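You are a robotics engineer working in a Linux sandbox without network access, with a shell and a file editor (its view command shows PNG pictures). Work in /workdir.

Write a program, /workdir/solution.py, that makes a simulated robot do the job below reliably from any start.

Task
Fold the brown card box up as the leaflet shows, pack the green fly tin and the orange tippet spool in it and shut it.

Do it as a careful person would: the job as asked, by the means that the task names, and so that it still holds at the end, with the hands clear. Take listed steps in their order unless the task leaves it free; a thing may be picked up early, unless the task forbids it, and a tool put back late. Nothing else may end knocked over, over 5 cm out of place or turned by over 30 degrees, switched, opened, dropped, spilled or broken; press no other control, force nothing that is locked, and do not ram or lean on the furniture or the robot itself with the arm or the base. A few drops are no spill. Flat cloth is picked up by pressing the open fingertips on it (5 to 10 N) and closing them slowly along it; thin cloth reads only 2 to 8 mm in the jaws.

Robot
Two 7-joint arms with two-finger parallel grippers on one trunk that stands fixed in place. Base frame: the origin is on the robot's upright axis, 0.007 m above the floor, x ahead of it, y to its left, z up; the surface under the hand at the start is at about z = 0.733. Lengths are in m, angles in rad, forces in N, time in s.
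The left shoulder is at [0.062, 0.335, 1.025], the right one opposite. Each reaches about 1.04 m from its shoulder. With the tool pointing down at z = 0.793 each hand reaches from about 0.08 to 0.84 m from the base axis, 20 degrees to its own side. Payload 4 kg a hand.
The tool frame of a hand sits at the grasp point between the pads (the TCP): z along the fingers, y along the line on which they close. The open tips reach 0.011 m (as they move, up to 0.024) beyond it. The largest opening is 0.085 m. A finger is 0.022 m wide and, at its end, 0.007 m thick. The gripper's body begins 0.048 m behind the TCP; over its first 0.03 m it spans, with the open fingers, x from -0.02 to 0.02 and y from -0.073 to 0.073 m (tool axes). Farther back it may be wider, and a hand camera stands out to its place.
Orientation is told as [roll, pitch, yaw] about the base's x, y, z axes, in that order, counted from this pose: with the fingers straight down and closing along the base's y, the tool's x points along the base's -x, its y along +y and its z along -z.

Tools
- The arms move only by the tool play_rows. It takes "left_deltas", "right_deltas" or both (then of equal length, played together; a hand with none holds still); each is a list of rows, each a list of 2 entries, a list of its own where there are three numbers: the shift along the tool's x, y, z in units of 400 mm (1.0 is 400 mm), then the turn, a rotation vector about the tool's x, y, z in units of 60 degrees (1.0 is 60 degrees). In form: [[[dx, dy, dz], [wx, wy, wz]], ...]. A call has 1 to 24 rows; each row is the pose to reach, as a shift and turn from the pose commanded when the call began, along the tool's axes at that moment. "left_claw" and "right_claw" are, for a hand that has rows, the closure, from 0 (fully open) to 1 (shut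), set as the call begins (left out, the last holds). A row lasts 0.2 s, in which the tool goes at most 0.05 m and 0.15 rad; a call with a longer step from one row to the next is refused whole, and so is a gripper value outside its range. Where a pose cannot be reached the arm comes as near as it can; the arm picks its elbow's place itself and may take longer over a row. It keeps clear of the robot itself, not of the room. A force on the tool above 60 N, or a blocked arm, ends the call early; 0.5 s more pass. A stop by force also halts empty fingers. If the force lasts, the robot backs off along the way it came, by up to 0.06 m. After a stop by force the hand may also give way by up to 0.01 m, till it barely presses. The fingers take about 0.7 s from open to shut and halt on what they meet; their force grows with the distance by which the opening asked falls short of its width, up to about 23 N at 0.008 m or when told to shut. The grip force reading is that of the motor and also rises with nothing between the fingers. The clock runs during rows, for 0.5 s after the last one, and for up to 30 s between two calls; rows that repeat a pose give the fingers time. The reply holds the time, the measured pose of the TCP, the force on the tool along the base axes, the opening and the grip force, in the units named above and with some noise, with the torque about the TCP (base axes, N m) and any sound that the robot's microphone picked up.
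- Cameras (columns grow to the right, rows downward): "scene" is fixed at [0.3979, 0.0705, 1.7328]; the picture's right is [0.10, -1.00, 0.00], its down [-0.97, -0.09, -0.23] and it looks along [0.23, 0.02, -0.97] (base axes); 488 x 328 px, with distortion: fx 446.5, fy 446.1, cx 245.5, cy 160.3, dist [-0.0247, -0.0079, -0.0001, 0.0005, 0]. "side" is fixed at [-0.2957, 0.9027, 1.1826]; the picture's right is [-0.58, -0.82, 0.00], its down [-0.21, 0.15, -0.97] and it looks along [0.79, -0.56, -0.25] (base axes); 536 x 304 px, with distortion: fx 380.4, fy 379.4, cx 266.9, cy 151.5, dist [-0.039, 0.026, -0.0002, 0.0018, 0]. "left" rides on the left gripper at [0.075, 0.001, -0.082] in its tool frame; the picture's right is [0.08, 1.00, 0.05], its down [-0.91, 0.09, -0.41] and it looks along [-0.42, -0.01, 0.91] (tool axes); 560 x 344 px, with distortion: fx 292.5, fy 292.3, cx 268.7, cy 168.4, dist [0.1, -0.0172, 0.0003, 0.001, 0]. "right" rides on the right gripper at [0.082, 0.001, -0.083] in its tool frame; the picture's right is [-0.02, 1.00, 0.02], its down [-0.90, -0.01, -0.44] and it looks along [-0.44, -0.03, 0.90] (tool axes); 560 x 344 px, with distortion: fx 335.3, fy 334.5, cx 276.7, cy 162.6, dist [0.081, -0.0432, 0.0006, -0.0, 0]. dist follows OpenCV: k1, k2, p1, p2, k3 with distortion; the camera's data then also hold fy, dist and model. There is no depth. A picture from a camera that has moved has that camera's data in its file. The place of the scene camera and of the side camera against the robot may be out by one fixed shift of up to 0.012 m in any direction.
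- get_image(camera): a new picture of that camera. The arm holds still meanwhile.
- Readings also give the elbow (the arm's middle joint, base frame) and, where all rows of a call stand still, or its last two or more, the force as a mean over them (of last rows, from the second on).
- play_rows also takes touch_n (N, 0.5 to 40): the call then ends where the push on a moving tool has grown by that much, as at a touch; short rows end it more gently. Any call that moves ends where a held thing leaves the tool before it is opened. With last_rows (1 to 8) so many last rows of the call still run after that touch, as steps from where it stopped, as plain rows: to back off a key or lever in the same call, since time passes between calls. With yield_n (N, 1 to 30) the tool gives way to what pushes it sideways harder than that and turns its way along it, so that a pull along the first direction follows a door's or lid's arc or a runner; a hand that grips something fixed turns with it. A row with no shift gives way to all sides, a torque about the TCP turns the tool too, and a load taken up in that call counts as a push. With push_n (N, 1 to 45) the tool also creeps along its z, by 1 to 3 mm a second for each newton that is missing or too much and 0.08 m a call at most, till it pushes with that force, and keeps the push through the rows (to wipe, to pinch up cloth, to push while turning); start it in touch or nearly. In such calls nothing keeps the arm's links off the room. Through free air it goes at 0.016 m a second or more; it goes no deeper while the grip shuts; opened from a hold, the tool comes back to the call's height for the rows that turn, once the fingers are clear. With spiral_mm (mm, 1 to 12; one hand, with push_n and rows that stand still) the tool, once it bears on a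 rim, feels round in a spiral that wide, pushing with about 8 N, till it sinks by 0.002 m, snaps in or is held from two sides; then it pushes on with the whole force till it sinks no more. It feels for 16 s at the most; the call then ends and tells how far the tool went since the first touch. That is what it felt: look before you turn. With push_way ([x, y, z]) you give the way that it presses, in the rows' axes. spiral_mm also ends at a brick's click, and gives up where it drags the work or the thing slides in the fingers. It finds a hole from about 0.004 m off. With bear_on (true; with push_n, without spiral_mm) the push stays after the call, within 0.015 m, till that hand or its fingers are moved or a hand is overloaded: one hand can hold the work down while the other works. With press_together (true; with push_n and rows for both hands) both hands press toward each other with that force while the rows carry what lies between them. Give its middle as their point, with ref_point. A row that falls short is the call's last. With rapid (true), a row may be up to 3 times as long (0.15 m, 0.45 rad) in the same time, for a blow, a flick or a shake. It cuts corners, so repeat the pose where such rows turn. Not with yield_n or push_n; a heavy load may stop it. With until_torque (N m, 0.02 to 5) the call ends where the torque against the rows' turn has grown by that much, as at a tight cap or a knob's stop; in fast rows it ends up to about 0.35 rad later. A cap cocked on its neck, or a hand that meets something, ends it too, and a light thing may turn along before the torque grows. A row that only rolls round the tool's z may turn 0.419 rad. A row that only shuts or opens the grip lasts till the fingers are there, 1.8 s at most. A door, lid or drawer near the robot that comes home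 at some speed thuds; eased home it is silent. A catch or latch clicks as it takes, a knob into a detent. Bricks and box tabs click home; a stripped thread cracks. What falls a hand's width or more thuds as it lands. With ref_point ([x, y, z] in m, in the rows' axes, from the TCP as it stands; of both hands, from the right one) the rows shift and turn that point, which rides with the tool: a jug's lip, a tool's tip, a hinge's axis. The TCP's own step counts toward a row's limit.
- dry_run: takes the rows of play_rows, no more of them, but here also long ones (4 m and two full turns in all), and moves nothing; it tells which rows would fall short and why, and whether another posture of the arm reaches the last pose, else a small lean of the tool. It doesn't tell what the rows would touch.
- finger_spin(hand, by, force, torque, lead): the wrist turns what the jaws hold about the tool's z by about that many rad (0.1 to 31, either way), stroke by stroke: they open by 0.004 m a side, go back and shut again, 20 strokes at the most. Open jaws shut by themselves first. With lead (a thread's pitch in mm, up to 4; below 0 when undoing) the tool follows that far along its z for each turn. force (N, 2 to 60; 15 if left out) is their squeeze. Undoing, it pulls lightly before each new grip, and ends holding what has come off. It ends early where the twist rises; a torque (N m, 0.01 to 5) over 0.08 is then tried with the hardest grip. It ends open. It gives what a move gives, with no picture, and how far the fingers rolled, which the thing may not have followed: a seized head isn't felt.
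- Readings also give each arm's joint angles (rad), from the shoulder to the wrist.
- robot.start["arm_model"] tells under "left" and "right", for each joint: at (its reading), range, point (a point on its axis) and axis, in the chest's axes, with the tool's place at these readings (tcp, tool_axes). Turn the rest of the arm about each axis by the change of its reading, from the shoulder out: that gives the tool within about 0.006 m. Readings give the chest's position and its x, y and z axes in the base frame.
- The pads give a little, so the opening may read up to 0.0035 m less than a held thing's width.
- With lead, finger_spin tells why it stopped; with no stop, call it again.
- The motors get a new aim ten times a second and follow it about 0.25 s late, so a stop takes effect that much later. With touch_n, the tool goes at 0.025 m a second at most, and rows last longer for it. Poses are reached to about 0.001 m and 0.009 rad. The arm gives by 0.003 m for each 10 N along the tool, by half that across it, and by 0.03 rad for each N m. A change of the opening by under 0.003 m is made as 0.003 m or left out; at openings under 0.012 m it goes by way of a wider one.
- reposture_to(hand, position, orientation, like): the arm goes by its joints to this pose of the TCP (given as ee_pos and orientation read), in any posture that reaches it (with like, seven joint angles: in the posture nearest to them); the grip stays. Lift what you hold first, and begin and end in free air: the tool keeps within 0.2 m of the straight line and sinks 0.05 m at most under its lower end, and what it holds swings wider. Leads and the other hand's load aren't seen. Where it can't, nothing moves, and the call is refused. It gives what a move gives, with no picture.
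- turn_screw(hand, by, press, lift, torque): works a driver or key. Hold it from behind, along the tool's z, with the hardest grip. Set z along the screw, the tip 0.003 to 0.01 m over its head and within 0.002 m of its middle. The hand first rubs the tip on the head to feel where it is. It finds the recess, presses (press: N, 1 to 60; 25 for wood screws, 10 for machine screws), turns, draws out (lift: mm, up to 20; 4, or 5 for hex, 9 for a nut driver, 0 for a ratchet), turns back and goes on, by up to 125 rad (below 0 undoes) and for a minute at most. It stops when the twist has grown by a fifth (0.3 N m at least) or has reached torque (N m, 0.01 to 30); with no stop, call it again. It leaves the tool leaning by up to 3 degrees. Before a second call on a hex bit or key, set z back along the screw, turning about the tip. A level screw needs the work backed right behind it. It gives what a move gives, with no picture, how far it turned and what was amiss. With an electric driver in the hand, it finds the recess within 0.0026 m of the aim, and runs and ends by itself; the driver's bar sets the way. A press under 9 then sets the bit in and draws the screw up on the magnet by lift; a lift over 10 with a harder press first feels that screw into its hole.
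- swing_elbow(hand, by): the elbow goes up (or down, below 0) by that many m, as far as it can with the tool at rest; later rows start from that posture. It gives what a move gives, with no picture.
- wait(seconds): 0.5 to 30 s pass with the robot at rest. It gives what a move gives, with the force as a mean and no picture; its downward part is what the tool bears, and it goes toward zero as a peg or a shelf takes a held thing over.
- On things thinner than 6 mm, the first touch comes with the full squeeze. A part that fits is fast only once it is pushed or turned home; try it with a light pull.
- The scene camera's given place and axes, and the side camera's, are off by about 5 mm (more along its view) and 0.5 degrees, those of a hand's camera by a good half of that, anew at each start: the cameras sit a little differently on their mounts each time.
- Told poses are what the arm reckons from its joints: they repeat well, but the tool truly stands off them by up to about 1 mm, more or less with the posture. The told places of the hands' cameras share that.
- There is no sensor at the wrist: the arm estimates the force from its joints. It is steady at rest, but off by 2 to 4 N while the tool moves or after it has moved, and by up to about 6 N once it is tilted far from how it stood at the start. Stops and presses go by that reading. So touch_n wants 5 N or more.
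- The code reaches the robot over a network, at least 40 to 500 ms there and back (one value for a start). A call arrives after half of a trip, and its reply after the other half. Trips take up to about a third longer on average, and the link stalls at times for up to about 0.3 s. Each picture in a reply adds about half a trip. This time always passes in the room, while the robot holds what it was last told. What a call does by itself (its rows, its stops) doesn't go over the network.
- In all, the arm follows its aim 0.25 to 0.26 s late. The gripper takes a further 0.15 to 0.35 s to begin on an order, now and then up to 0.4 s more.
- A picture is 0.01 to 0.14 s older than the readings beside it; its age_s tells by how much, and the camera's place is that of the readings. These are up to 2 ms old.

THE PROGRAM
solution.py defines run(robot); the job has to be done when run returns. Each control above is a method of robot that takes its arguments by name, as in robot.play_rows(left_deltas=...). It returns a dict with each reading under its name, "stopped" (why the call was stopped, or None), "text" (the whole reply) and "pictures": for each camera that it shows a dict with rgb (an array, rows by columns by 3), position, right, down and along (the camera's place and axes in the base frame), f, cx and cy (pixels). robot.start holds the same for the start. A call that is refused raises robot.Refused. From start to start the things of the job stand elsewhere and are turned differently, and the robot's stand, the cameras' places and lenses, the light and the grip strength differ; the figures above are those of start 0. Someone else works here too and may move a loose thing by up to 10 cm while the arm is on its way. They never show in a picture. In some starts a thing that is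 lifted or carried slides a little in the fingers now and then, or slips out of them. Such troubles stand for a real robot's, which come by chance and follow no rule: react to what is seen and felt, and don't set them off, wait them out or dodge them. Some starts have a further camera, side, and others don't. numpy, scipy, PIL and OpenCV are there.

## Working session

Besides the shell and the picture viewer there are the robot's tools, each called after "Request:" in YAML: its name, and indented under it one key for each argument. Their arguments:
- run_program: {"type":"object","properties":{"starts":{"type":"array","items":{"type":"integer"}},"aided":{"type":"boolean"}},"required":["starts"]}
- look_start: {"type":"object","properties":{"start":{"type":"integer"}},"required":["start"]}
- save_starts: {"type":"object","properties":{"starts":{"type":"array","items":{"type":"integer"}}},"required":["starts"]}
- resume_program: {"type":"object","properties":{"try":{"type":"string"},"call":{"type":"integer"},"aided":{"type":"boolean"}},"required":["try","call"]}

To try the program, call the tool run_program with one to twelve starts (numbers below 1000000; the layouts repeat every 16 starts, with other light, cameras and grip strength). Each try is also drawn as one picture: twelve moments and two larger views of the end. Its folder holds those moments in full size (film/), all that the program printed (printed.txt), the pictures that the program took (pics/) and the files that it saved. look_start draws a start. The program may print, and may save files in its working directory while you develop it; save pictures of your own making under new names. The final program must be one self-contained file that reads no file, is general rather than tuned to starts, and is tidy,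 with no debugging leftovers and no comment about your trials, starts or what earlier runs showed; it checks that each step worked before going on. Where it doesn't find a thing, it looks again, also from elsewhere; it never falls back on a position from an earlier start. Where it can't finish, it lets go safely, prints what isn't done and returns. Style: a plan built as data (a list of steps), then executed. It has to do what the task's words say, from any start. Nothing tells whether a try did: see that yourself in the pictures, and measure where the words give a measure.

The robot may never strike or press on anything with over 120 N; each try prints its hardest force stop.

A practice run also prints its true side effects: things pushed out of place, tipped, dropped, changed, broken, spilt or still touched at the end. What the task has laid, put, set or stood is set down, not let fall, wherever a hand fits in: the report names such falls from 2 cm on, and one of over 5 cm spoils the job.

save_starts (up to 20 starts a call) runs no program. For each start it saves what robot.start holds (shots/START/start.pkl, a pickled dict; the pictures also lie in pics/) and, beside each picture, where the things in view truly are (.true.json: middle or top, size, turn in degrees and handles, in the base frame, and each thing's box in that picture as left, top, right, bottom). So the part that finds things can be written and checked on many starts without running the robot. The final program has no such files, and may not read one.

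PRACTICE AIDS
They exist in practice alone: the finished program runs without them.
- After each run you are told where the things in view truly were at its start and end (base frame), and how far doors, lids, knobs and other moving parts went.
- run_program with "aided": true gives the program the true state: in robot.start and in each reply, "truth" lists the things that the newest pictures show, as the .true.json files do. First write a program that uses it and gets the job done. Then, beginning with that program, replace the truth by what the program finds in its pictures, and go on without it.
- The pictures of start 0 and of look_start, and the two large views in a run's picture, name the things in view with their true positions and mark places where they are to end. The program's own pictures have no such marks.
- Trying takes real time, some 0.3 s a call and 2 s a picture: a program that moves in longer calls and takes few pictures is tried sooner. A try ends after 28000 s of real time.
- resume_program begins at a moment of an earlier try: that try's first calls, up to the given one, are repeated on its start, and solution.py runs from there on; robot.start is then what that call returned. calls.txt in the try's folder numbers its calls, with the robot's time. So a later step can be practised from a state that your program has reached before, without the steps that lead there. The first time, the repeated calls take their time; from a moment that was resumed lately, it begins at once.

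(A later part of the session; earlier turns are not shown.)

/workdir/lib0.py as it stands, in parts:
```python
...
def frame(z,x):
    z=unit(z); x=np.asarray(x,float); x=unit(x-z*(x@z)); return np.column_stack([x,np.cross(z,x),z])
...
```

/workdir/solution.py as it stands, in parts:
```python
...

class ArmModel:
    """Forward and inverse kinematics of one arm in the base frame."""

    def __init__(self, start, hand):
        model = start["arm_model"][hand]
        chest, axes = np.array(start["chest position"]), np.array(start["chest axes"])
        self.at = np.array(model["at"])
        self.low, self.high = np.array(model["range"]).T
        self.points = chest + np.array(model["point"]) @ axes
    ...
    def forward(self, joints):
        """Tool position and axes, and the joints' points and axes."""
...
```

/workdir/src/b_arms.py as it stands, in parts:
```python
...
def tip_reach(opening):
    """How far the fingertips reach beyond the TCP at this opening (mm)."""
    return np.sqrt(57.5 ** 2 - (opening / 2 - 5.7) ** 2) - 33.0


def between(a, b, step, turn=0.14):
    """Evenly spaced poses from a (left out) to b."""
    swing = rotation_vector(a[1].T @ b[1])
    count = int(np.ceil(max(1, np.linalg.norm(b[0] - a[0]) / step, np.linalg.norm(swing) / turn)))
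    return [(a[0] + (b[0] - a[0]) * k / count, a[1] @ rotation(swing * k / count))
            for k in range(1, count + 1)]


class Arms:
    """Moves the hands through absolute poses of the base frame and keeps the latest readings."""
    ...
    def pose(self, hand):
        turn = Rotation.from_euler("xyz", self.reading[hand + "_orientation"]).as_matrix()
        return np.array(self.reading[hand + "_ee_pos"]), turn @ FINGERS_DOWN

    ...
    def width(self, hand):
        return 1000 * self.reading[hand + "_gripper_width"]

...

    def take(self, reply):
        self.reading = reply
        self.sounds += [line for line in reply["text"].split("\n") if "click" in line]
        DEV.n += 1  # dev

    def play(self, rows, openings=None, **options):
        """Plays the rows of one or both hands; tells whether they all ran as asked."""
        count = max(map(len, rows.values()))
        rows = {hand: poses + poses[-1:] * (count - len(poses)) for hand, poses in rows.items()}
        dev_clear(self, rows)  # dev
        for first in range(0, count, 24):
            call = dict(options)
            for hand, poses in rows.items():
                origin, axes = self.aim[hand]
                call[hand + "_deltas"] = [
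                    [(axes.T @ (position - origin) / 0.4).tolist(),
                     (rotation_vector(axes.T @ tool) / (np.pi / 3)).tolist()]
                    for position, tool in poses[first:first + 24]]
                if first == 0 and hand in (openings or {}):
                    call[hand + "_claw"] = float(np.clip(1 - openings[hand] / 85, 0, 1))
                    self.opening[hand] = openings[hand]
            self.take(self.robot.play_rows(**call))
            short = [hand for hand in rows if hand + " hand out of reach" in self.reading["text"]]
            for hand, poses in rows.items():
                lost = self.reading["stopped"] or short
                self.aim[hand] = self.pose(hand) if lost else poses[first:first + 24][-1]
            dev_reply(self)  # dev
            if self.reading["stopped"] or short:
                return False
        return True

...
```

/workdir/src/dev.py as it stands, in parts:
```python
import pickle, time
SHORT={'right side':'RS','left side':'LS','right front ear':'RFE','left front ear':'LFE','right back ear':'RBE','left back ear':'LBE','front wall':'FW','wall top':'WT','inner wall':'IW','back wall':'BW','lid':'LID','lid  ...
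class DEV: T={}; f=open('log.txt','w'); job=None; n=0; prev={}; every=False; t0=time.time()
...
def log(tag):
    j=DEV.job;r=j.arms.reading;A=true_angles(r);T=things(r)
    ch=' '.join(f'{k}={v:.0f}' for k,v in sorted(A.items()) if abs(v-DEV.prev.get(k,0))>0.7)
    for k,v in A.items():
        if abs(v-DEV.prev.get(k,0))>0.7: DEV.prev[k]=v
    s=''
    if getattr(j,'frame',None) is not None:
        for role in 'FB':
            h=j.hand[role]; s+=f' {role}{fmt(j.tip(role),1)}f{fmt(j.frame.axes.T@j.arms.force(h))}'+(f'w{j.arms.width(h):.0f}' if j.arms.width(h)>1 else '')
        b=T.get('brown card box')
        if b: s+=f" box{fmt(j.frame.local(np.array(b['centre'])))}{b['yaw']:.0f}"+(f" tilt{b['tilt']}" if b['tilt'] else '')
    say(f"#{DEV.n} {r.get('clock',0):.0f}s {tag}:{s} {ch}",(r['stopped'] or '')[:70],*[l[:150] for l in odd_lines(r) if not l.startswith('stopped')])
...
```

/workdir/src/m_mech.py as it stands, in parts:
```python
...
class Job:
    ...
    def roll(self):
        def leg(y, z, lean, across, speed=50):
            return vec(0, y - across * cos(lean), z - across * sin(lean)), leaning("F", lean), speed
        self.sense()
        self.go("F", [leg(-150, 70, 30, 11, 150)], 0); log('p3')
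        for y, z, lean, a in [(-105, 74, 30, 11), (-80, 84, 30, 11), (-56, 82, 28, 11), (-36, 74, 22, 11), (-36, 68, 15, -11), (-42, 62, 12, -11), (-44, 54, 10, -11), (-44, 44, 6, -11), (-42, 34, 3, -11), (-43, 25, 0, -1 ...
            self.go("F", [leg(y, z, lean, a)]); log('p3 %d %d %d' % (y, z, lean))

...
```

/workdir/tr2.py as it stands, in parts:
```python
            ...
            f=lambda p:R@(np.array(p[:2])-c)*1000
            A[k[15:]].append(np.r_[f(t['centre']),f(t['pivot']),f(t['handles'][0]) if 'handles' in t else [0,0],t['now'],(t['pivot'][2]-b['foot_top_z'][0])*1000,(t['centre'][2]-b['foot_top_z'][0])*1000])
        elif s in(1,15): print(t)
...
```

View /tmp/m.png

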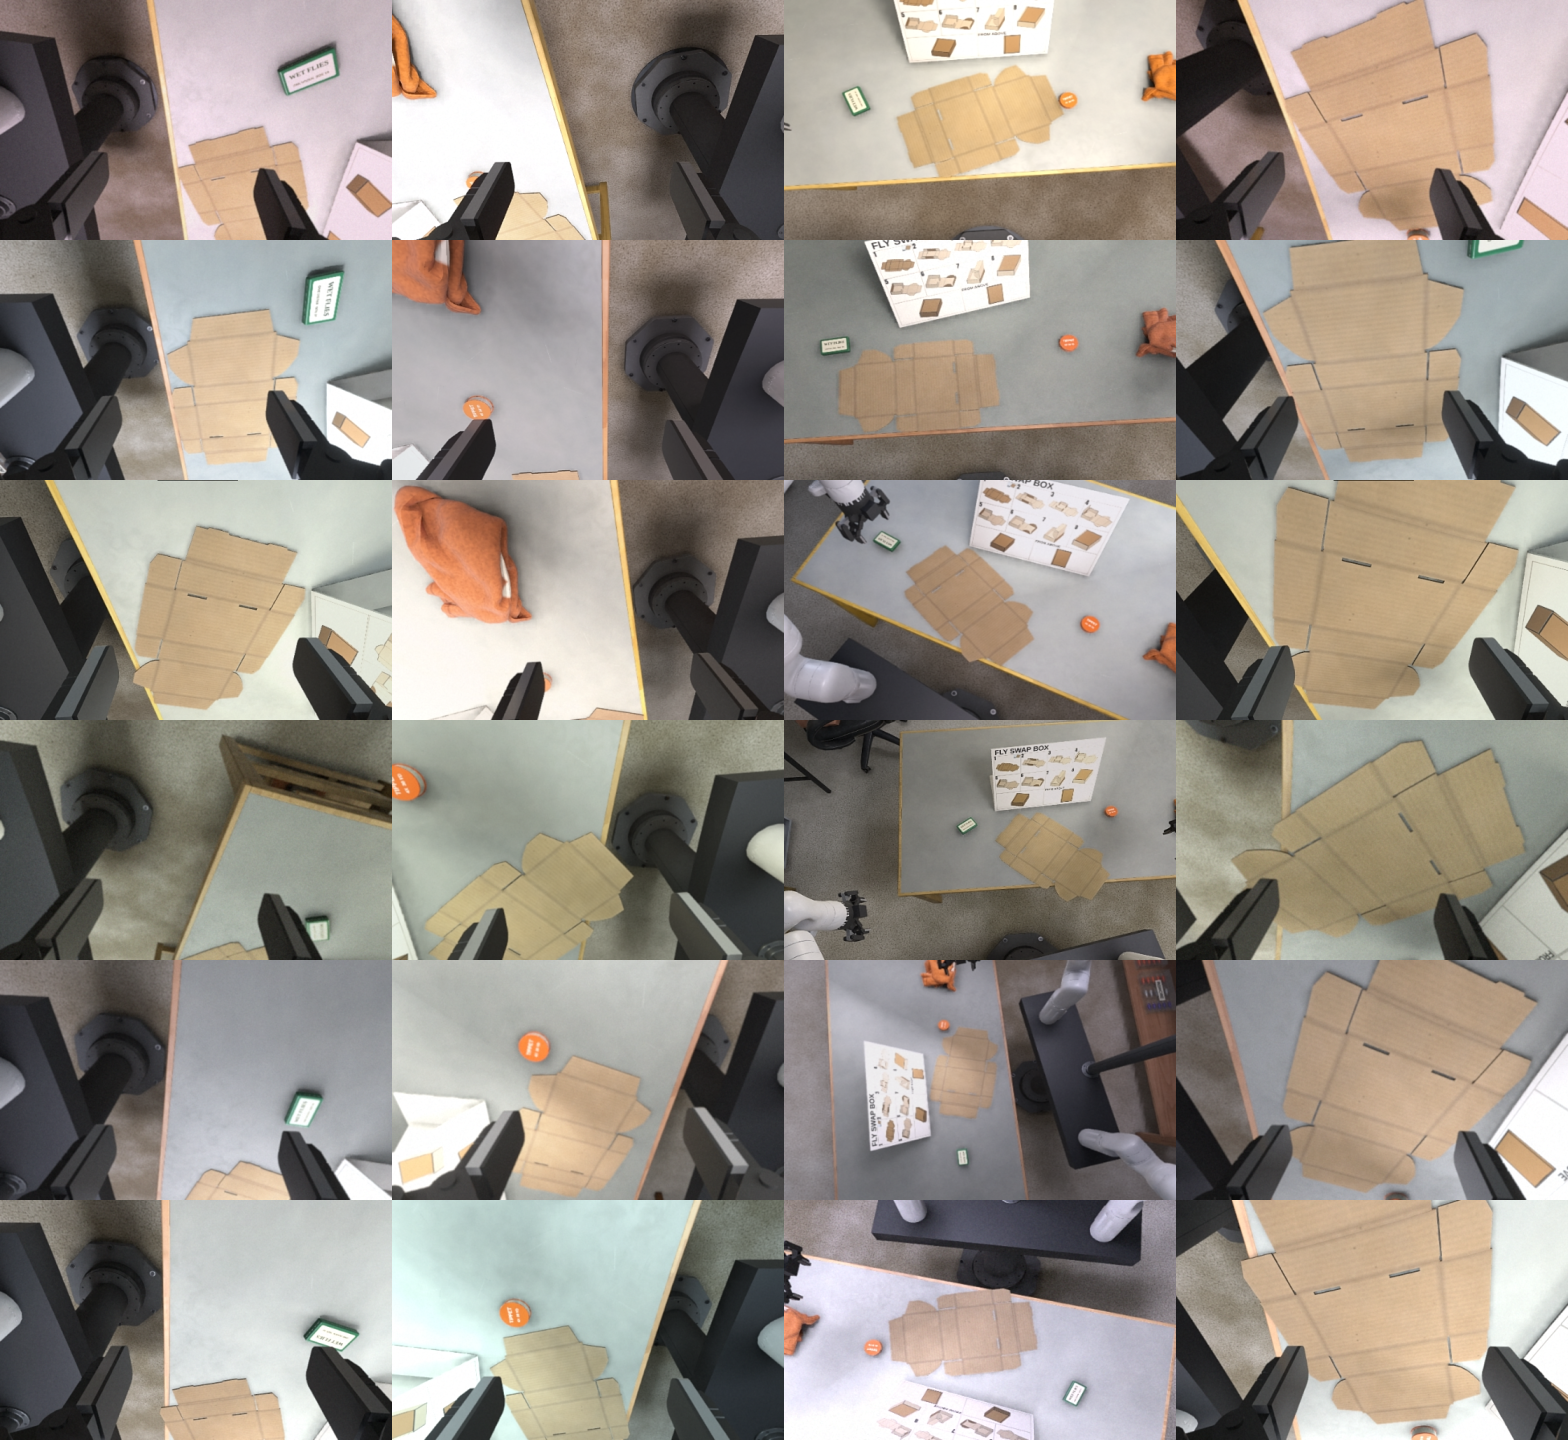

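```bash
cd /workdir
mkdir -p s2 && cd s2 && cat > a_geom.py <<'E'
"""Folds the card mailer box, packs the fly tin and the tippet spool in it and shuts it.

Poses of the base frame are in metres. Places on the box are in millimetres of the box's own frame,
angles in degrees. The hand at the box's front end is called FRONT, the one at its lid end BACK.
"""
from collections import namedtuple

import cv2
import numpy as np
from scipy.spatial.transform import Rotation

# ---------------------------------------------------------------- geometry

UP = np.array([0.0, 0.0, 1.0])
FINGERS_DOWN = np.diag([-1.0, 1.0, -1.0])
HANDS = {"left": 1, "right": -1}


def vec(*values):
    return np.array(values, float)


def unit(v):
    return v / np.linalg.norm(v, axis=-1, keepdims=True)


def cos(degrees):
    return np.cos(np.radians(degrees))


def sin(degrees):
    return np.sin(np.radians(degrees))


def tan(degrees):
    return np.tan(np.radians(degrees))


def rotation(vector):
    return cv2.Rodrigues(np.asarray(vector, float))[0]


def rotation_vector(matrix):
    return Rotation.from_matrix(matrix).as_rotvec()


def axes_from(z, x):
    """Right-handed axes with the given z and with x as near as can be to the given one."""
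    z = unit(z)
    x = unit(x - z * (x @ z))
    return np.column_stack([x, np.cross(z, x), z])


class Frame:
    """A frame on the table in mm, with y along the heading and x to the side where the robot is."""

    def __init__(self, origin, heading):
        self.origin, self.heading = np.array(origin, float), heading
        y = vec(cos(heading), sin(heading), 0)
        x = np.cross(y, UP)
        self.axes = np.column_stack([x if x[0] < 0 else -x, y, UP])

    def place(self, points):
        return self.origin + np.asarray(points, float) @ self.axes.T / 1000

    def local(self, points):
        return (points - self.origin) @ self.axes * 1000

    def moved(self, shift, turn=0.0):
        return Frame(self.place(shift), self.heading + turn)
E
cat > c_box.py <<'E'


# ---------------------------------------------------------------- the box

Panel = namedtuple("Panel", "parent hinge out outline")
CARD = 3.0
SIDES = {"far": -1, "near": 1}


def blank_panels():
    """The flat blank: each panel's parent, a point of its crease, its way out from there and its outline."""
    def across(parent, start, end, width, end_width):
        outline = [(width, start), (end_width, end), (-end_width, end), (-width, start)]
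        return Panel(parent, vec(0, start, 0), vec(0, np.sign(end), 0), outline)

    panels = {
        "floor": across(None, -64, 64, 91.5, 91.5),
        "front wall": across("floor", -64, -119.3, 90, 90),
        "wall top": across("front wall", -119.3, -126.2, 89, 87),
        "inner wall": across("wall top", -126.2, -178.5, 87, 84.5),
        "back wall": across("floor", 64, 119.2, 90, 90),
        "lid": across("back wall", 119.2, 237, 87, 87),
        "flap": across("lid", 237, 283.5, 80, 69),
    }
    ear = [(92.5, 60.6), (145.5, 60.6), (145.5, 104), (137, 119.8), (92.5, 119.8)]
    wing = [(87, 123), (98, 130), (118, 149), (132, 178), (132, 212), (87, 229)]
    wall = [(91.5, -60.6), (146.8, -60.6), (146.8, 60.6), (91.5, 60.6)]
    for name, side in SIDES.items():
        out = vec(side, 0, 0)
        panels[name + " side"] = Panel("floor", 91.5 * out, out, np.multiply(wall, (side, 1)))
        panels[name + " wing"] = Panel("lid", 87 * out, out, np.multiply(wing, (side, 1)))
        for end_name, end in (("front", -1), ("back", 1)):
            panels[f"{name} {end_name} ear"] = Panel(
                name + " side", vec(0, 60.6 * end, 0), vec(0, end, 0), np.multiply(ear, (side, end)))
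    return panels


PANELS = blank_panels()


def panel_solids():
    """Each panel's bounding planes, and rows of (panel, point, edge normal, face normal) along all rims."""
    planes, rims = [], []
    for index, panel in enumerate(PANELS.values()):
        corners = np.array([vec(x, y, 0) for x, y in panel.outline])
        bounds = [vec(0, 0, 1, CARD), vec(0, 0, -1, 0)]
        for a, b in zip(corners, np.roll(corners, -1, axis=0)):
            normal = unit(np.cross(b - a, UP))
            normal *= np.sign(normal @ (a - corners.mean(0)))
            bounds.append(vec(*normal, normal @ a))
            count = int(np.linalg.norm(b - a) / 5)
            for point in np.linspace(a, b, 2 * count + 1)[1::2]:
                rims += [vec(index, *point, *normal, *-UP), vec(index, *(point + CARD * UP), *normal, *UP)]
        planes.append(bounds + bounds[-1:] * (8 - len(bounds)))
    return np.array(planes), np.array(rims)


PLANES, RIMS = panel_solids()
RIM_PANEL = RIMS[:, 0].astype(int)


def family(name):
    """A panel and all that hang from it."""
    return [name] + [kin for child, panel in PANELS.items() if panel.parent == name for kin in family(child)]


class Box:
    """The box at one place with its creases at given angles; the frame lies under the floor's middle."""

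    def __init__(self, frame, angles):
        self.frame, self.angles = frame, {**dict.fromkeys(PANELS, 0.0), **angles}
        placed = {None: (frame.axes, 1000 * frame.origin)}
        for name, panel in PANELS.items():
            turn, shift = placed[panel.parent]
            x, y, _ = panel.out * np.radians(self.angles[name])
            folded = turn @ rotation([y, -x, 0])
            placed[name] = folded, shift + (turn - folded) @ (panel.hinge + CARD / 2 * UP)
        self.turns, self.shifts = map(np.array, zip(*(placed[name] for name in PANELS)))

    def folded(self, angles):
        return Box(self.frame, {**self.angles, **angles})

    def turned(self, rims, column):
        return np.einsum("nij,nj->ni", self.turns[RIM_PANEL[rims]], RIMS[rims, column:column + 3])

    def points(self, rims):
        return (self.turned(rims, 1) + self.shifts[RIM_PANEL[rims]]) / 1000

    def first_hit(self, eye, rays):
        """How far each ray from the eye goes before it meets card."""
        normals = np.einsum("pij,pkj->kpi", self.turns, PLANES[..., :3])
        gaps = PLANES[..., 3].T / 1000 + (normals * (self.shifts / 1000 - eye)).sum(-1)
        slopes = normals @ rays.T + 1e-12
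        reach = gaps[..., None] / slopes
        enter = np.where(slopes < 0, reach, 0).max(0)
        leave = np.where(slopes > 0, reach, np.inf).min(0)
        return np.where(enter < leave, enter, np.inf).min(0)

    def contour(self, eye, names=PANELS):
        """The rim points seen as outlines from the eye, their outward ways, and which have no card behind."""
        rims = np.flatnonzero(np.array([name in names for name in PANELS])[RIM_PANEL])
        sight, edge, face = self.points(rims) - eye, self.turned(rims, 4), self.turned(rims, 7)
        on_edge, on_face = (sight * edge).sum(1), (sight * face).sum(1)
        keep = on_edge * on_face < 0
        outward = unit((edge * np.abs(on_face)[:, None] + face * np.abs(on_edge)[:, None])[keep])
        beyond = self.first_hit(eye, unit(sight[keep] + 0.0035 * outward)) - np.linalg.norm(sight[keep], axis=1)
        seen = beyond > 0.012
        return rims[keep][seen], outward[seen], np.isinf(beyond[seen])
E
cat > d_see.py <<'E'


# ---------------------------------------------------------------- seeing

CELL = 0.003
MAP_CORNER = vec(0.1, -0.9)
MAP_SHAPE = (350, 600)


def cells_to_places(cells, height):
    flat = MAP_CORNER + CELL * np.asarray(cells, float)
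    return np.concatenate([flat, np.full(flat.shape[:-1] + (1,), height)], axis=-1)


def sample(image, pixels):
    """The image at a table of pixel places; NaN outside it."""
    return cv2.remap(image, pixels.astype(np.float32), None, cv2.INTER_LINEAR, borderValue=(np.nan,) * 4)


class View:
    """A picture with its camera; `fix` holds that camera's shift (mm) and turn (degrees) on its mount."""

    def __init__(self, camera, picture, fix, robot_balls):
        self.camera, self.fix = camera, fix
        self.told_place = np.array(picture["position"])
        self.told_axes = np.column_stack([picture[key] for key in ("right", "down", "along")])
        self.focal = vec(picture["f"], picture.get("fy", picture["f"]))
        self.centre = vec(picture["cx"], picture["cy"])
        self.distortion = np.array(picture.get("dist", np.zeros(5)), float)
        colour = cv2.GaussianBlur(np.asarray(picture["rgb"], np.float32), (0, 0), 0.7)
        red, green, blue = np.moveaxis(np.log(colour + 8), 2, 0)
        self.tones = np.dstack([red - blue, green, green - red])
        self.tones[self.covered(robot_balls)] = np.nan

    def eye(self, fix=None):
        return self.told_place + self.told_axes @ (self.fix if fix is None else fix)[:3] / 1000

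    def axes(self, fix=None):
        return self.told_axes @ rotation(np.radians((self.fix if fix is None else fix)[3:]))

    def project(self, points, fix=None):
        local = (points - self.eye(fix)) @ self.axes(fix)
        x, y = np.moveaxis(local[..., :2] / np.maximum(local[..., 2:], 1e-4), -1, 0)
        k1, k2, p1, p2, k3 = self.distortion
        r2 = np.minimum(x * x + y * y, 1.5)
        scale = 1 + r2 * (k1 + r2 * (k2 + r2 * k3)) + np.clip(2 * (p1 * y + p2 * x), -0.1, 0.1)
        return np.stack([x * scale + p2 * r2, y * scale + p1 * r2], -1) * self.focal + self.centre

    def cast(self, pixels, height):
        """Where the pixels' rays meet the level plane at this height."""
        flat = ((np.asarray(pixels, float) - self.centre) / self.focal).reshape(-1, 1, 2)
        flat = cv2.undistortPoints(flat, np.eye(3), self.distortion)[:, 0]
        rays = np.c_[flat, np.ones(len(flat))] @ self.axes().T
        return self.eye() + rays * (height - self.eye()[2]) / rays[:, 2:]

    def covered(self, balls):
        """The pixels behind the robot, which is given as rows of (centre, radius)."""
        mask = np.zeros(self.tones.shape[:2], np.uint8)
        sight = balls[:, :3] - self.eye()
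        depths, distances = sight @ self.axes()[:, 2], np.linalg.norm(sight, axis=1)
        for pixel, radius, depth, distance in zip(self.project(balls[:, :3]), balls[:, 3], depths, distances):
            if depth > max(2 * radius, 0.5 * distance):
                size = self.focal[0] * radius / depth * np.sqrt(distance / depth)
                cv2.circle(mask, (int(pixel[0]), int(pixel[1])), int(size) + 3, 1, -1)
        return mask > 0

    def from_above(self, image, height):
        """The image laid out as a map of the level plane at this height."""
        return sample(image, self.project(cells_to_places(np.dstack(np.indices(MAP_SHAPE)), height)))

    def edges(self, box, reach, names=PANELS):
        """The box's outline points in view, and how like an edge the picture is up to `reach` pixels off them."""
        rims, outward, clear = box.contour(self.eye(), names)
        points = box.points(rims)
        pixels = self.project(points)
        normals = unit(self.project(points + 0.001 * outward) - pixels + 1e-9)
        if not len(rims):
            return rims, normals, clear, np.zeros((0, 2 * reach + 1))
        steps = np.arange(-reach - 1.5, reach + 2)[:, None]
        profile = sample(self.tones, pixels[:, None] + normals[:, None] * steps)
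        drop = profile[:, :-3] - profile[:, 3:]
        strength = np.where(clear[:, None], drop[..., 0] / 0.25, np.abs(drop[..., 1]) / 0.2)
        known = np.isfinite(strength).all(1)
        return rims[known], normals[known], clear[known], strength[known]


def outline_score(box, views, names=PANELS):
    """Outline points that lie on an edge in the pictures count for the box, the others against it."""
    return sum((np.clip(view.edges(box, 1, names)[3].mean(1), 0, 1) - 0.4).sum() for view in views)


def outline_share(box, views):
    """The share of the box's outline against the room that the pictures bear out."""
    found = [view.edges(box, 2) for view in views]
    hits = np.concatenate([strength[clear].max(1) > 0.5 for _, _, clear, strength in found])
    return hits.sum() / max(len(hits), 60)


def sweep_panel(box, views, name, low, high):
    """The box with this panel at the angle that fits the pictures best."""
    names = family(name)
    choices = [box.folded({name: angle}) for angle in np.arange(low, high + 1, 2.5)]
    return max(choices, key=lambda choice: outline_score(choice, views, names)
               - 0.02 * abs(choice.angles[name] - box.angles[name]))


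def search_table(box, view, turns):
    """Slides the box's outline over the whole table, at each of these turns, to where it fits best."""
    height, half = box.frame.origin[2], 115
    warmth = view.from_above(view.tones[..., 0], height)
    card = np.clip((warmth - np.nanpercentile(warmth[100:230, 130:470], 30)) / 0.35, 0, 1)
    card = np.pad(np.nan_to_num(card, nan=0.5), half, constant_values=0.5).astype(np.float32)
    best, found = -np.inf, box
    for turn in turns:
        choice = Box(box.frame.moved(vec(0, 0, 0), turn), box.angles)
        rays = choice.points(slice(None)) - view.eye()
        shadow = view.eye() + rays * (height - view.eye()[2]) / rays[:, 2:]
        cells = np.round((shadow - box.frame.origin)[:, 1::-1] / CELL + half).astype(np.int32)
        shape = np.zeros((2 * half + 1,) * 2, np.float32)
        for index in range(len(PANELS)):
            cv2.fillConvexPoly(shape, cv2.convexHull(cells[RIM_PANEL == index]), 1)
        scores = cv2.matchTemplate(card, shape - cv2.blur(shape, (15, 15)), cv2.TM_CCORR)
        if scores.max() > best:
            best, cell = scores.max(), np.unravel_index(scores.argmax(), scores.shape)
            found = Box(Frame(cells_to_places(cell, height), choice.frame.heading), box.angles)
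    return found


def matched_edges(box, view, reach):
    """Outline points with their normals, the pixels of the edges found near them, and their weights."""
    rims, normals, clear, strength = view.edges(box, reach)
    offsets = np.arange(-reach, reach + 1)
    best = offsets[(np.minimum(strength, 1 + 0.3 * strength) * (1 - 0.3 * (offsets / reach) ** 2)).argmax(1)]
    peak = np.clip(strength, 1e-3, None) ** 2 * (np.abs(offsets - best[:, None]) <= 2)
    pixels = view.project(box.points(rims)) + normals * (peak @ offsets / peak.sum(1))[:, None]
    return rims, normals, pixels, np.where(clear, 1.0, 0.15) * (peak.max(1) > 0.25) * (np.abs(best) < reach)


def fit_box(box, views, slack, height_slack=0.0, reaches=(12, 8, 5, 4, 4)):
    """Fits the box's outline to the pictures; `slack` names the creases and cameras that may give, and how far."""
    spreads = {"place": vec(10, 10, height_slack, 3), **{key: np.atleast_1d(value) for key, value in slack.items()}}
    ends = np.cumsum([len(spread) for spread in spreads.values()])

    def unpack(state):
        change = {key: part * spreads[key] for key, part in zip(spreads, np.split(state, ends[:-1]))}
        angles = {name: box.angles[name] + change.get(name, [0])[0] for name in PANELS}
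        fixes = [view.fix + change.get(view.camera, 0) for view in views]
        return Box(box.frame.moved(change["place"][:3], change["place"][3]), angles), fixes

    def misses(state, matches):
        guess, fixes = unpack(state)
        return np.concatenate([((view.project(guess.points(rims), fix) - pixels) * normals).sum(1)
                               for view, fix, (rims, normals, pixels, _) in zip(views, fixes, matches)])

    total, steps = np.zeros(ends[-1]), np.eye(ends[-1])
    for reach in reaches:
        matches = [matched_edges(box, view, reach) for view in views]
        miss, state = misses(0 * total, matches), 0 * total
        slopes = np.column_stack([(misses(0.01 * step, matches) - miss) / 0.01 for step in steps])
        for scale in np.geomspace(reach, 0.2 * reach, 6):
            weight = np.concatenate([match[3] for match in matches]) / (1 + ((miss + slopes @ state) / scale) ** 2)
            weighted = 0.3 * slopes.T * weight
            state = -np.linalg.solve(weighted @ slopes + steps, weighted @ miss + total)
        total += state
        box, fixes = unpack(state)
        for view, fix in zip(views, fixes):
            view.fix[:] = fix
    return box
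E
python3 - <<'E'
s=open('/workdir/src/a_geom.py').read()
arm=s[s.index('class ArmModel'):]
b=open('/workdir/src/b_arms.py').read()
b=b.replace('''    def take(self, reply):''','''    def balls(self):
        """Rows of (centre, radius) that cover both arms and hands."""
        balls = []
        for hand, model in self.model.items():
            position, tool = self.pose(hand)
            balls += [vec(*(position + tool @ ball[:3]), ball[3]) for ball in hand_balls(self.width(hand)) / 1000]
            joints = [*model.forward(self.joints(hand))[2][[1, 3, 5]], position - 0.2 * tool[:, 2]]
            balls += [vec(*point, 0.065) for a, b in zip(joints, joints[1:]) for point in np.linspace(a, b, 9)]
        return np.array(balls)

    def take(self, reply):''')
b=b.replace('''def between(''','''def hand_balls(opening):
    """Rows of (centre, radius) in mm of the tool frame that cover a hand."""
    tip, half = tip_reach(opening), opening / 2
    finger = [(x, half + 6, tip - back, 9) for x in (-6, 6) for back in range(6, 45, 8)]
    finger += [(0, half + 16, tip - 45, 16), (0, 0.3 * half + 38, -52, 24), (0, 15, -60, 24)]
    body = [(0, 0, -100, 48), (0, 0, -150, 52), (75, 0, -100, 35)]
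    return np.array(body + [(x, side * y, z, radius) for x, y, z, radius in finger for side in (-1, 1)])


def between(''')
open('/workdir/s2/b_arms.py','w').write('\n\n# ---------------------------------------------------------------- the arms\n\n'+arm+b)
E
cd .. && cat > vt.py <<'E'
import pickle,glob,time,sys,json,types
for f in ('a_geom','b_arms','c_box','d_see'): exec(compile(open(f'/workdir/s2/{f}.py').read(),f,'exec'))
def arms_of(start,r):
    a=Arms(types.SimpleNamespace(start=start)); a.reading={**start,**r}; return a
PIV={'back wall':(0,64),'front wall':(0,-64),'right side':(91.5,0),'left side':(-91.5,0),'lid flap':(0,237),'lid':(0,119.2),'inner wall':(0,-126.2)}
def flat_truth(T):
    b=T['brown card box'];P=[((0,0),b['centre'])]+[(PIV[k[15:]],t['pivot']) for k,t in T.items() if k[15:] in PIV]
    a=np.array([p[0] for p in P])/1e3;c=np.array([p[1][:2] for p in P]);a=a[:,0]+1j*a[:,1];c=c[:,0]+1j*c[:,1]
    yaw=np.angle(((c-c.mean())*(a-a.mean()).conj()).sum());o=(c-a*np.exp(1j*yaw)).mean()
    return Frame(vec(o.real,o.imag,(b['centre'][2]-0.0015+sum(b['foot_top_z'])-0.003)/3),np.degrees(yaw)+90)
def draw(view,pic,box,sc=1.5):
    im=np.array(pic['rgb'])[...,::-1].copy(); m=np.isnan(view.tones[...,0]); im[m]=im[m]//2+np.array([60,0,0],np.uint8)
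    im=cv2.resize(im,None,fx=sc,fy=sc,interpolation=cv2.INTER_CUBIC)
    rims,n,clear,st=view.edges(box,2)
    for p,c,s in zip(view.project(box.points(rims)),clear,st.max(1) if len(st) else []):
        cv2.circle(im,tuple(int(v) for v in np.round(((p+.5)*sc-.5)*8)),8,((0,200,0) if c else (255,120,0)) if s>.5 else (0,0,255),-1,cv2.LINE_AA,3)
    return im
def grid(ims,cols,out='/tmp/m.png'):
    H=max(i.shape[0] for i in ims);W=max(i.shape[1] for i in ims);o=np.zeros((H*((len(ims)+cols-1)//cols),W*cols,3),np.uint8)
    for k,i in enumerate(ims): o[k//cols*H:k//cols*H+i.shape[0],k%cols*W:k%cols*W+i.shape[1]]=i
    cv2.imwrite(out,o)
def err(T,box): return np.round(np.r_[T.local(box.frame.origin),(box.frame.heading-T.heading+180)%360-180],1)
np.set_printoptions(suppress=True,linewidth=200,precision=2)
E
cat > /tmp/t1.py <<'E'
from vt import *
ims=[]
for d in sorted(glob.glob('runs/039*')):
    P=pickle.load(open(d+'/P.pkl','rb'));T=flat_truth(P['T'])
    fix={c:np.zeros(6) for c in ('left','right','scene')}
    t=time.time()
    V=[View(s['cam'],s['pic'],fix[s['cam']],arms_of(P['start'],s['r']).balls()) for s in P['S']]
    b=search_table(Box(Frame(vec(.55,0,.74),0),{}),V[2],range(0,360,3));t1=time.time();e0=err(T,b)
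    b=fit_box(b,V[2:3],{});e1=err(T,b)
    b=fit_box(b,V[3:],{},10,(24,16,12,8,5));e2=err(T,b)
    H=vec(2,2,2,.25,.25,.25)
    b=fit_box(b,V[2:],{'left':H,'right':H,'scene':3*H},10,(8,6,5,4,4));e3=err(T,b)
    print(d[-7:],e0,e1,e2,e3,'%.2f'%outline_share(b,V[2:]),'%.1f %.1f'%(t1-t,time.time()-t1));print('     ',*fix.values())
    if d.endswith('t9'): ims=[draw(v,s['pic'],b,1.4) for v,s in list(zip(V,P['S']))[2:8]]
grid(ims,2)
E
PYTHONPATH=. python3 /tmp/t1.py
```

```text
Traceback (most recent call last):
  File "/tmp/t1.py", line 1, in <module>
    from vt import *
  File "/workdir/vt.py", line 2, in <module>
    for f in ('a_geom','b_arms','c_box','d_see'): exec(compile(open(f'/workdir/s2/{f}.py').read(),f,'exec'))
                                                  ~~~~^^^^^^^^^^^^^^^^^^^^^^^^^^^^^^^^^^^^^^^^^^^^^^^^^^^^^^
  File "a_geom", line 8, in <module>
    a=np.array([p[0] for p in P])/1e3;c=np.array([p[1][:2] for p in P]);a=a[:,0]+1j*a[:,1];c=c[:,0]+1j*c[:,1]
    ^^^^^^
ModuleNotFoundError: No module named 'cv2'
```

View /tmp/m.png

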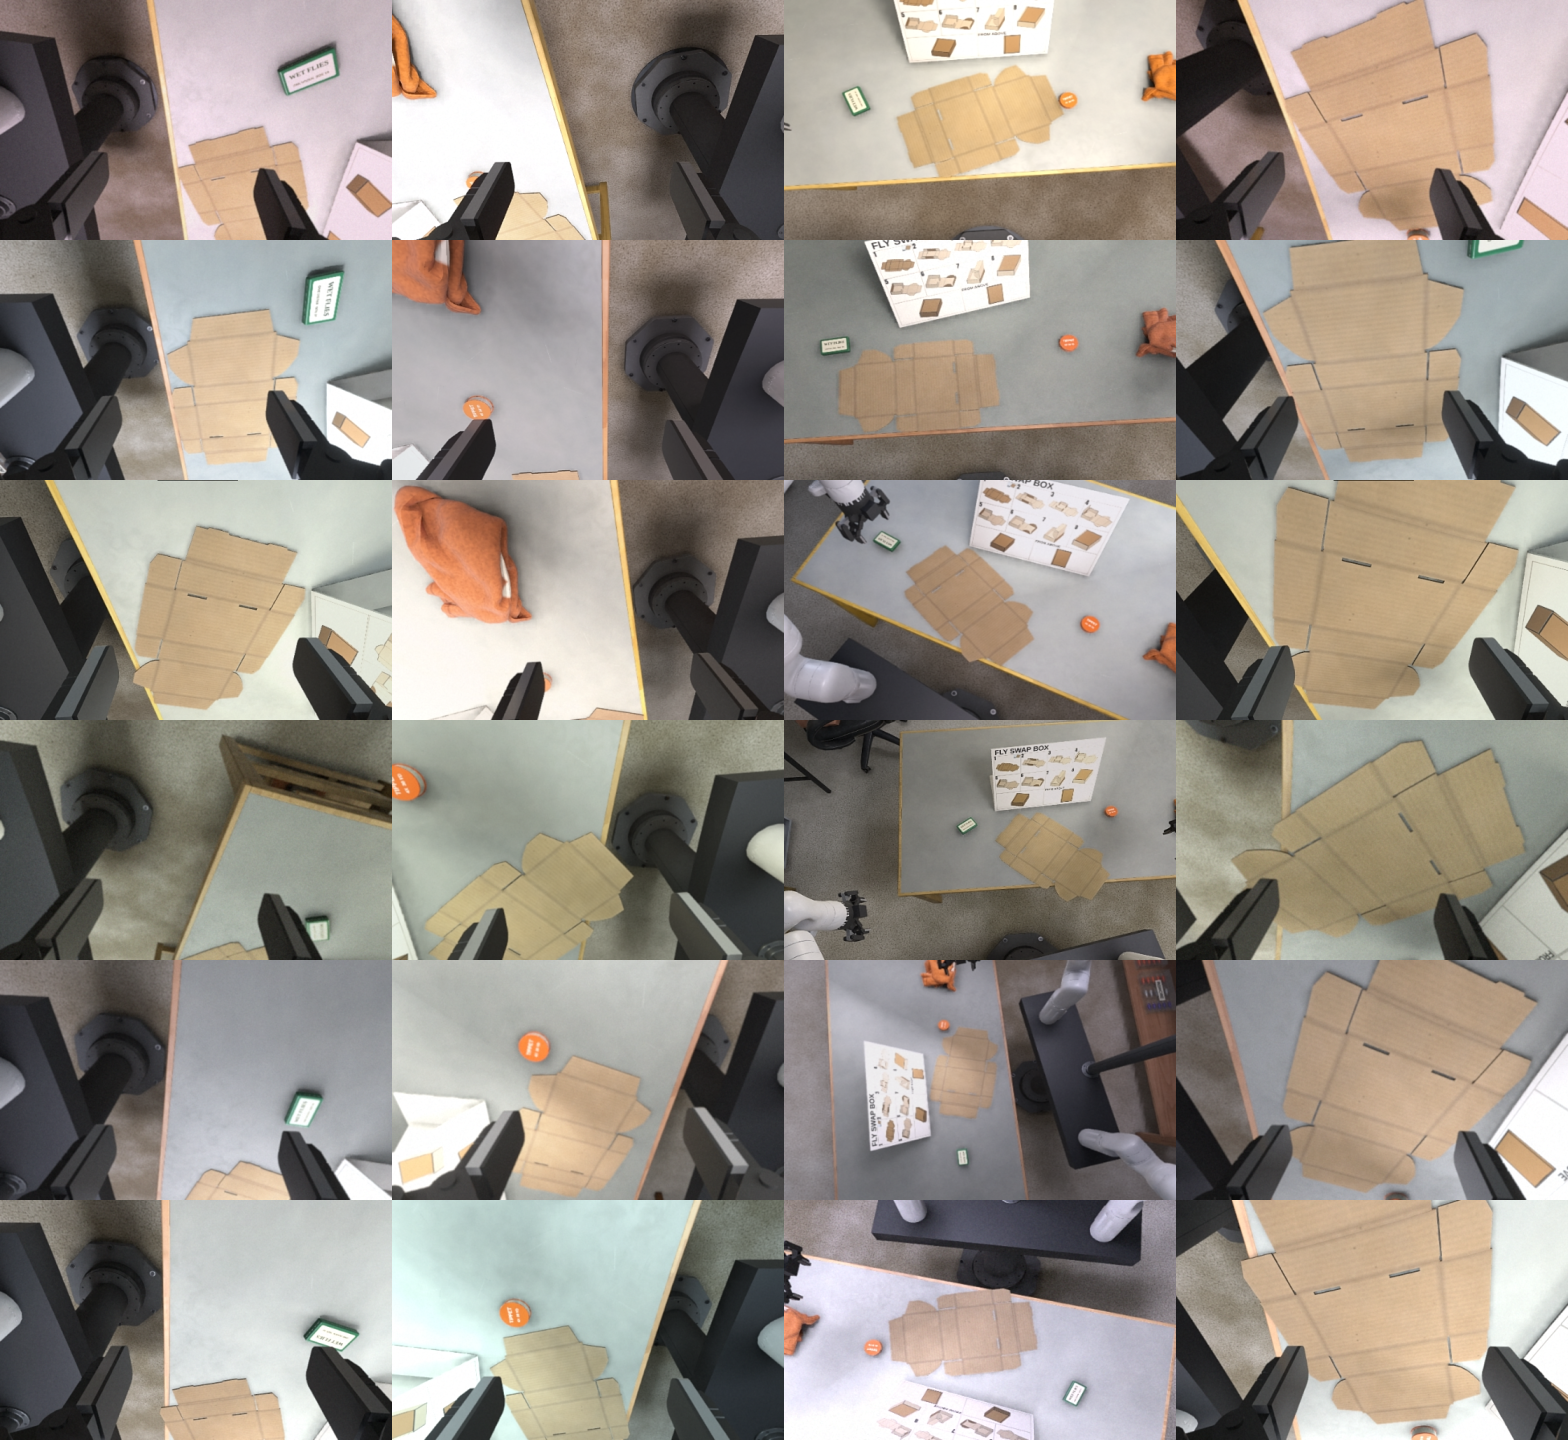

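```bash
cd /workdir && python3 - < /tmp/t1.py
```

```text
_start0 [-8.3 -0.6  7.2 -1.5] [-3.5 -1.2  7.2  0. ] [ 0.6  0.5 -2.8  0.1] [ 0.9 -0.  -2.3 -0.1] 0.95 0.6 0.2
      [ 0.59 -0.65 -4.7   0.05  0.2  -0.18] [ 1.06 -1.96 -3.68 -0.1   0.09 -0.28] [  2.26   2.86 -13.37  -0.18  -0.     0.01]
_start1 [-5.9 -2.1 -4.2 -1.6] [-6.8 -0.9 -4.2 -0.3] [ 2.1 -3.7  1.7  0.2] [-0.  -1.4  2.   0.1] 0.85 0.6 0.2
      [ 3.16 -0.6  -0.52 -0.07  0.29 -0.19] [ 0.6   1.07  4.88 -0.05  0.16 -0.32] [-1.87  0.49  3.03 -0.16  0.02 -0.54]
start12 [-0.7  2.2 -2.2 -1.4] [ 2.1  2.2 -2.2  0.2] [-0.   1.4  0.8 -0.1] [-1.1 -0.1  0.6 -0.1] 0.90 0.6 0.2
      [-1.4   0.78  4.51 -0.06  0.04  0.33] [-1.11  1.17  2.97 -0.46  0.05 -0.1 ] [ -0.91   1.27 -12.71   0.3    0.09   0.33]
start15 [-3.3 -3.2 -4.2  0.6] [-3.5 -2.5 -4.2  0. ] [-0.6  3.3  0.6  0.3] [-0.4 -0.7  1.7  0.1] 0.87 0.6 0.2
      [ 3.4  -0.43 -0.33  0.05  0.4  -0.05] [ 2.16  1.91  2.54 -0.4  -0.21  0.25] [-1.46  1.38 -5.76 -0.02  0.05 -0.02]
_start5 [-4.7  4.4 -6.2 -1.3] [-4.8  2.3 -6.2 -0.5] [ 0.9  1.5  2.7 -0.2] [-0.2  0.1  3.  -0.3] 0.97 0.6 0.2
      [-0.13  1.53  0.46  0.02  0.11  0.15] [ 0.22  1.15  6.61 -0.3  -0.18  0.03] [ 1.11 -1.11  0.17 -0.11  0.14 -0.19]
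_start9 [-2.8  1.3 -3.8  1.4] [-3.4  0.8 -3.8  0.2] [-0.6 -2.4  0.6 -0.3] [ 1.2 -0.9  2.3  0.3] 0.91 0.6 0.2
      [-1.78  0.19 -3.63 -0.17 -0.27 -0.08] [ 1.48  2.66  7.92 -0.16  0.07 -0.14] [ 0.08 -0.64  1.01  0.24  0.03  0.01]
```

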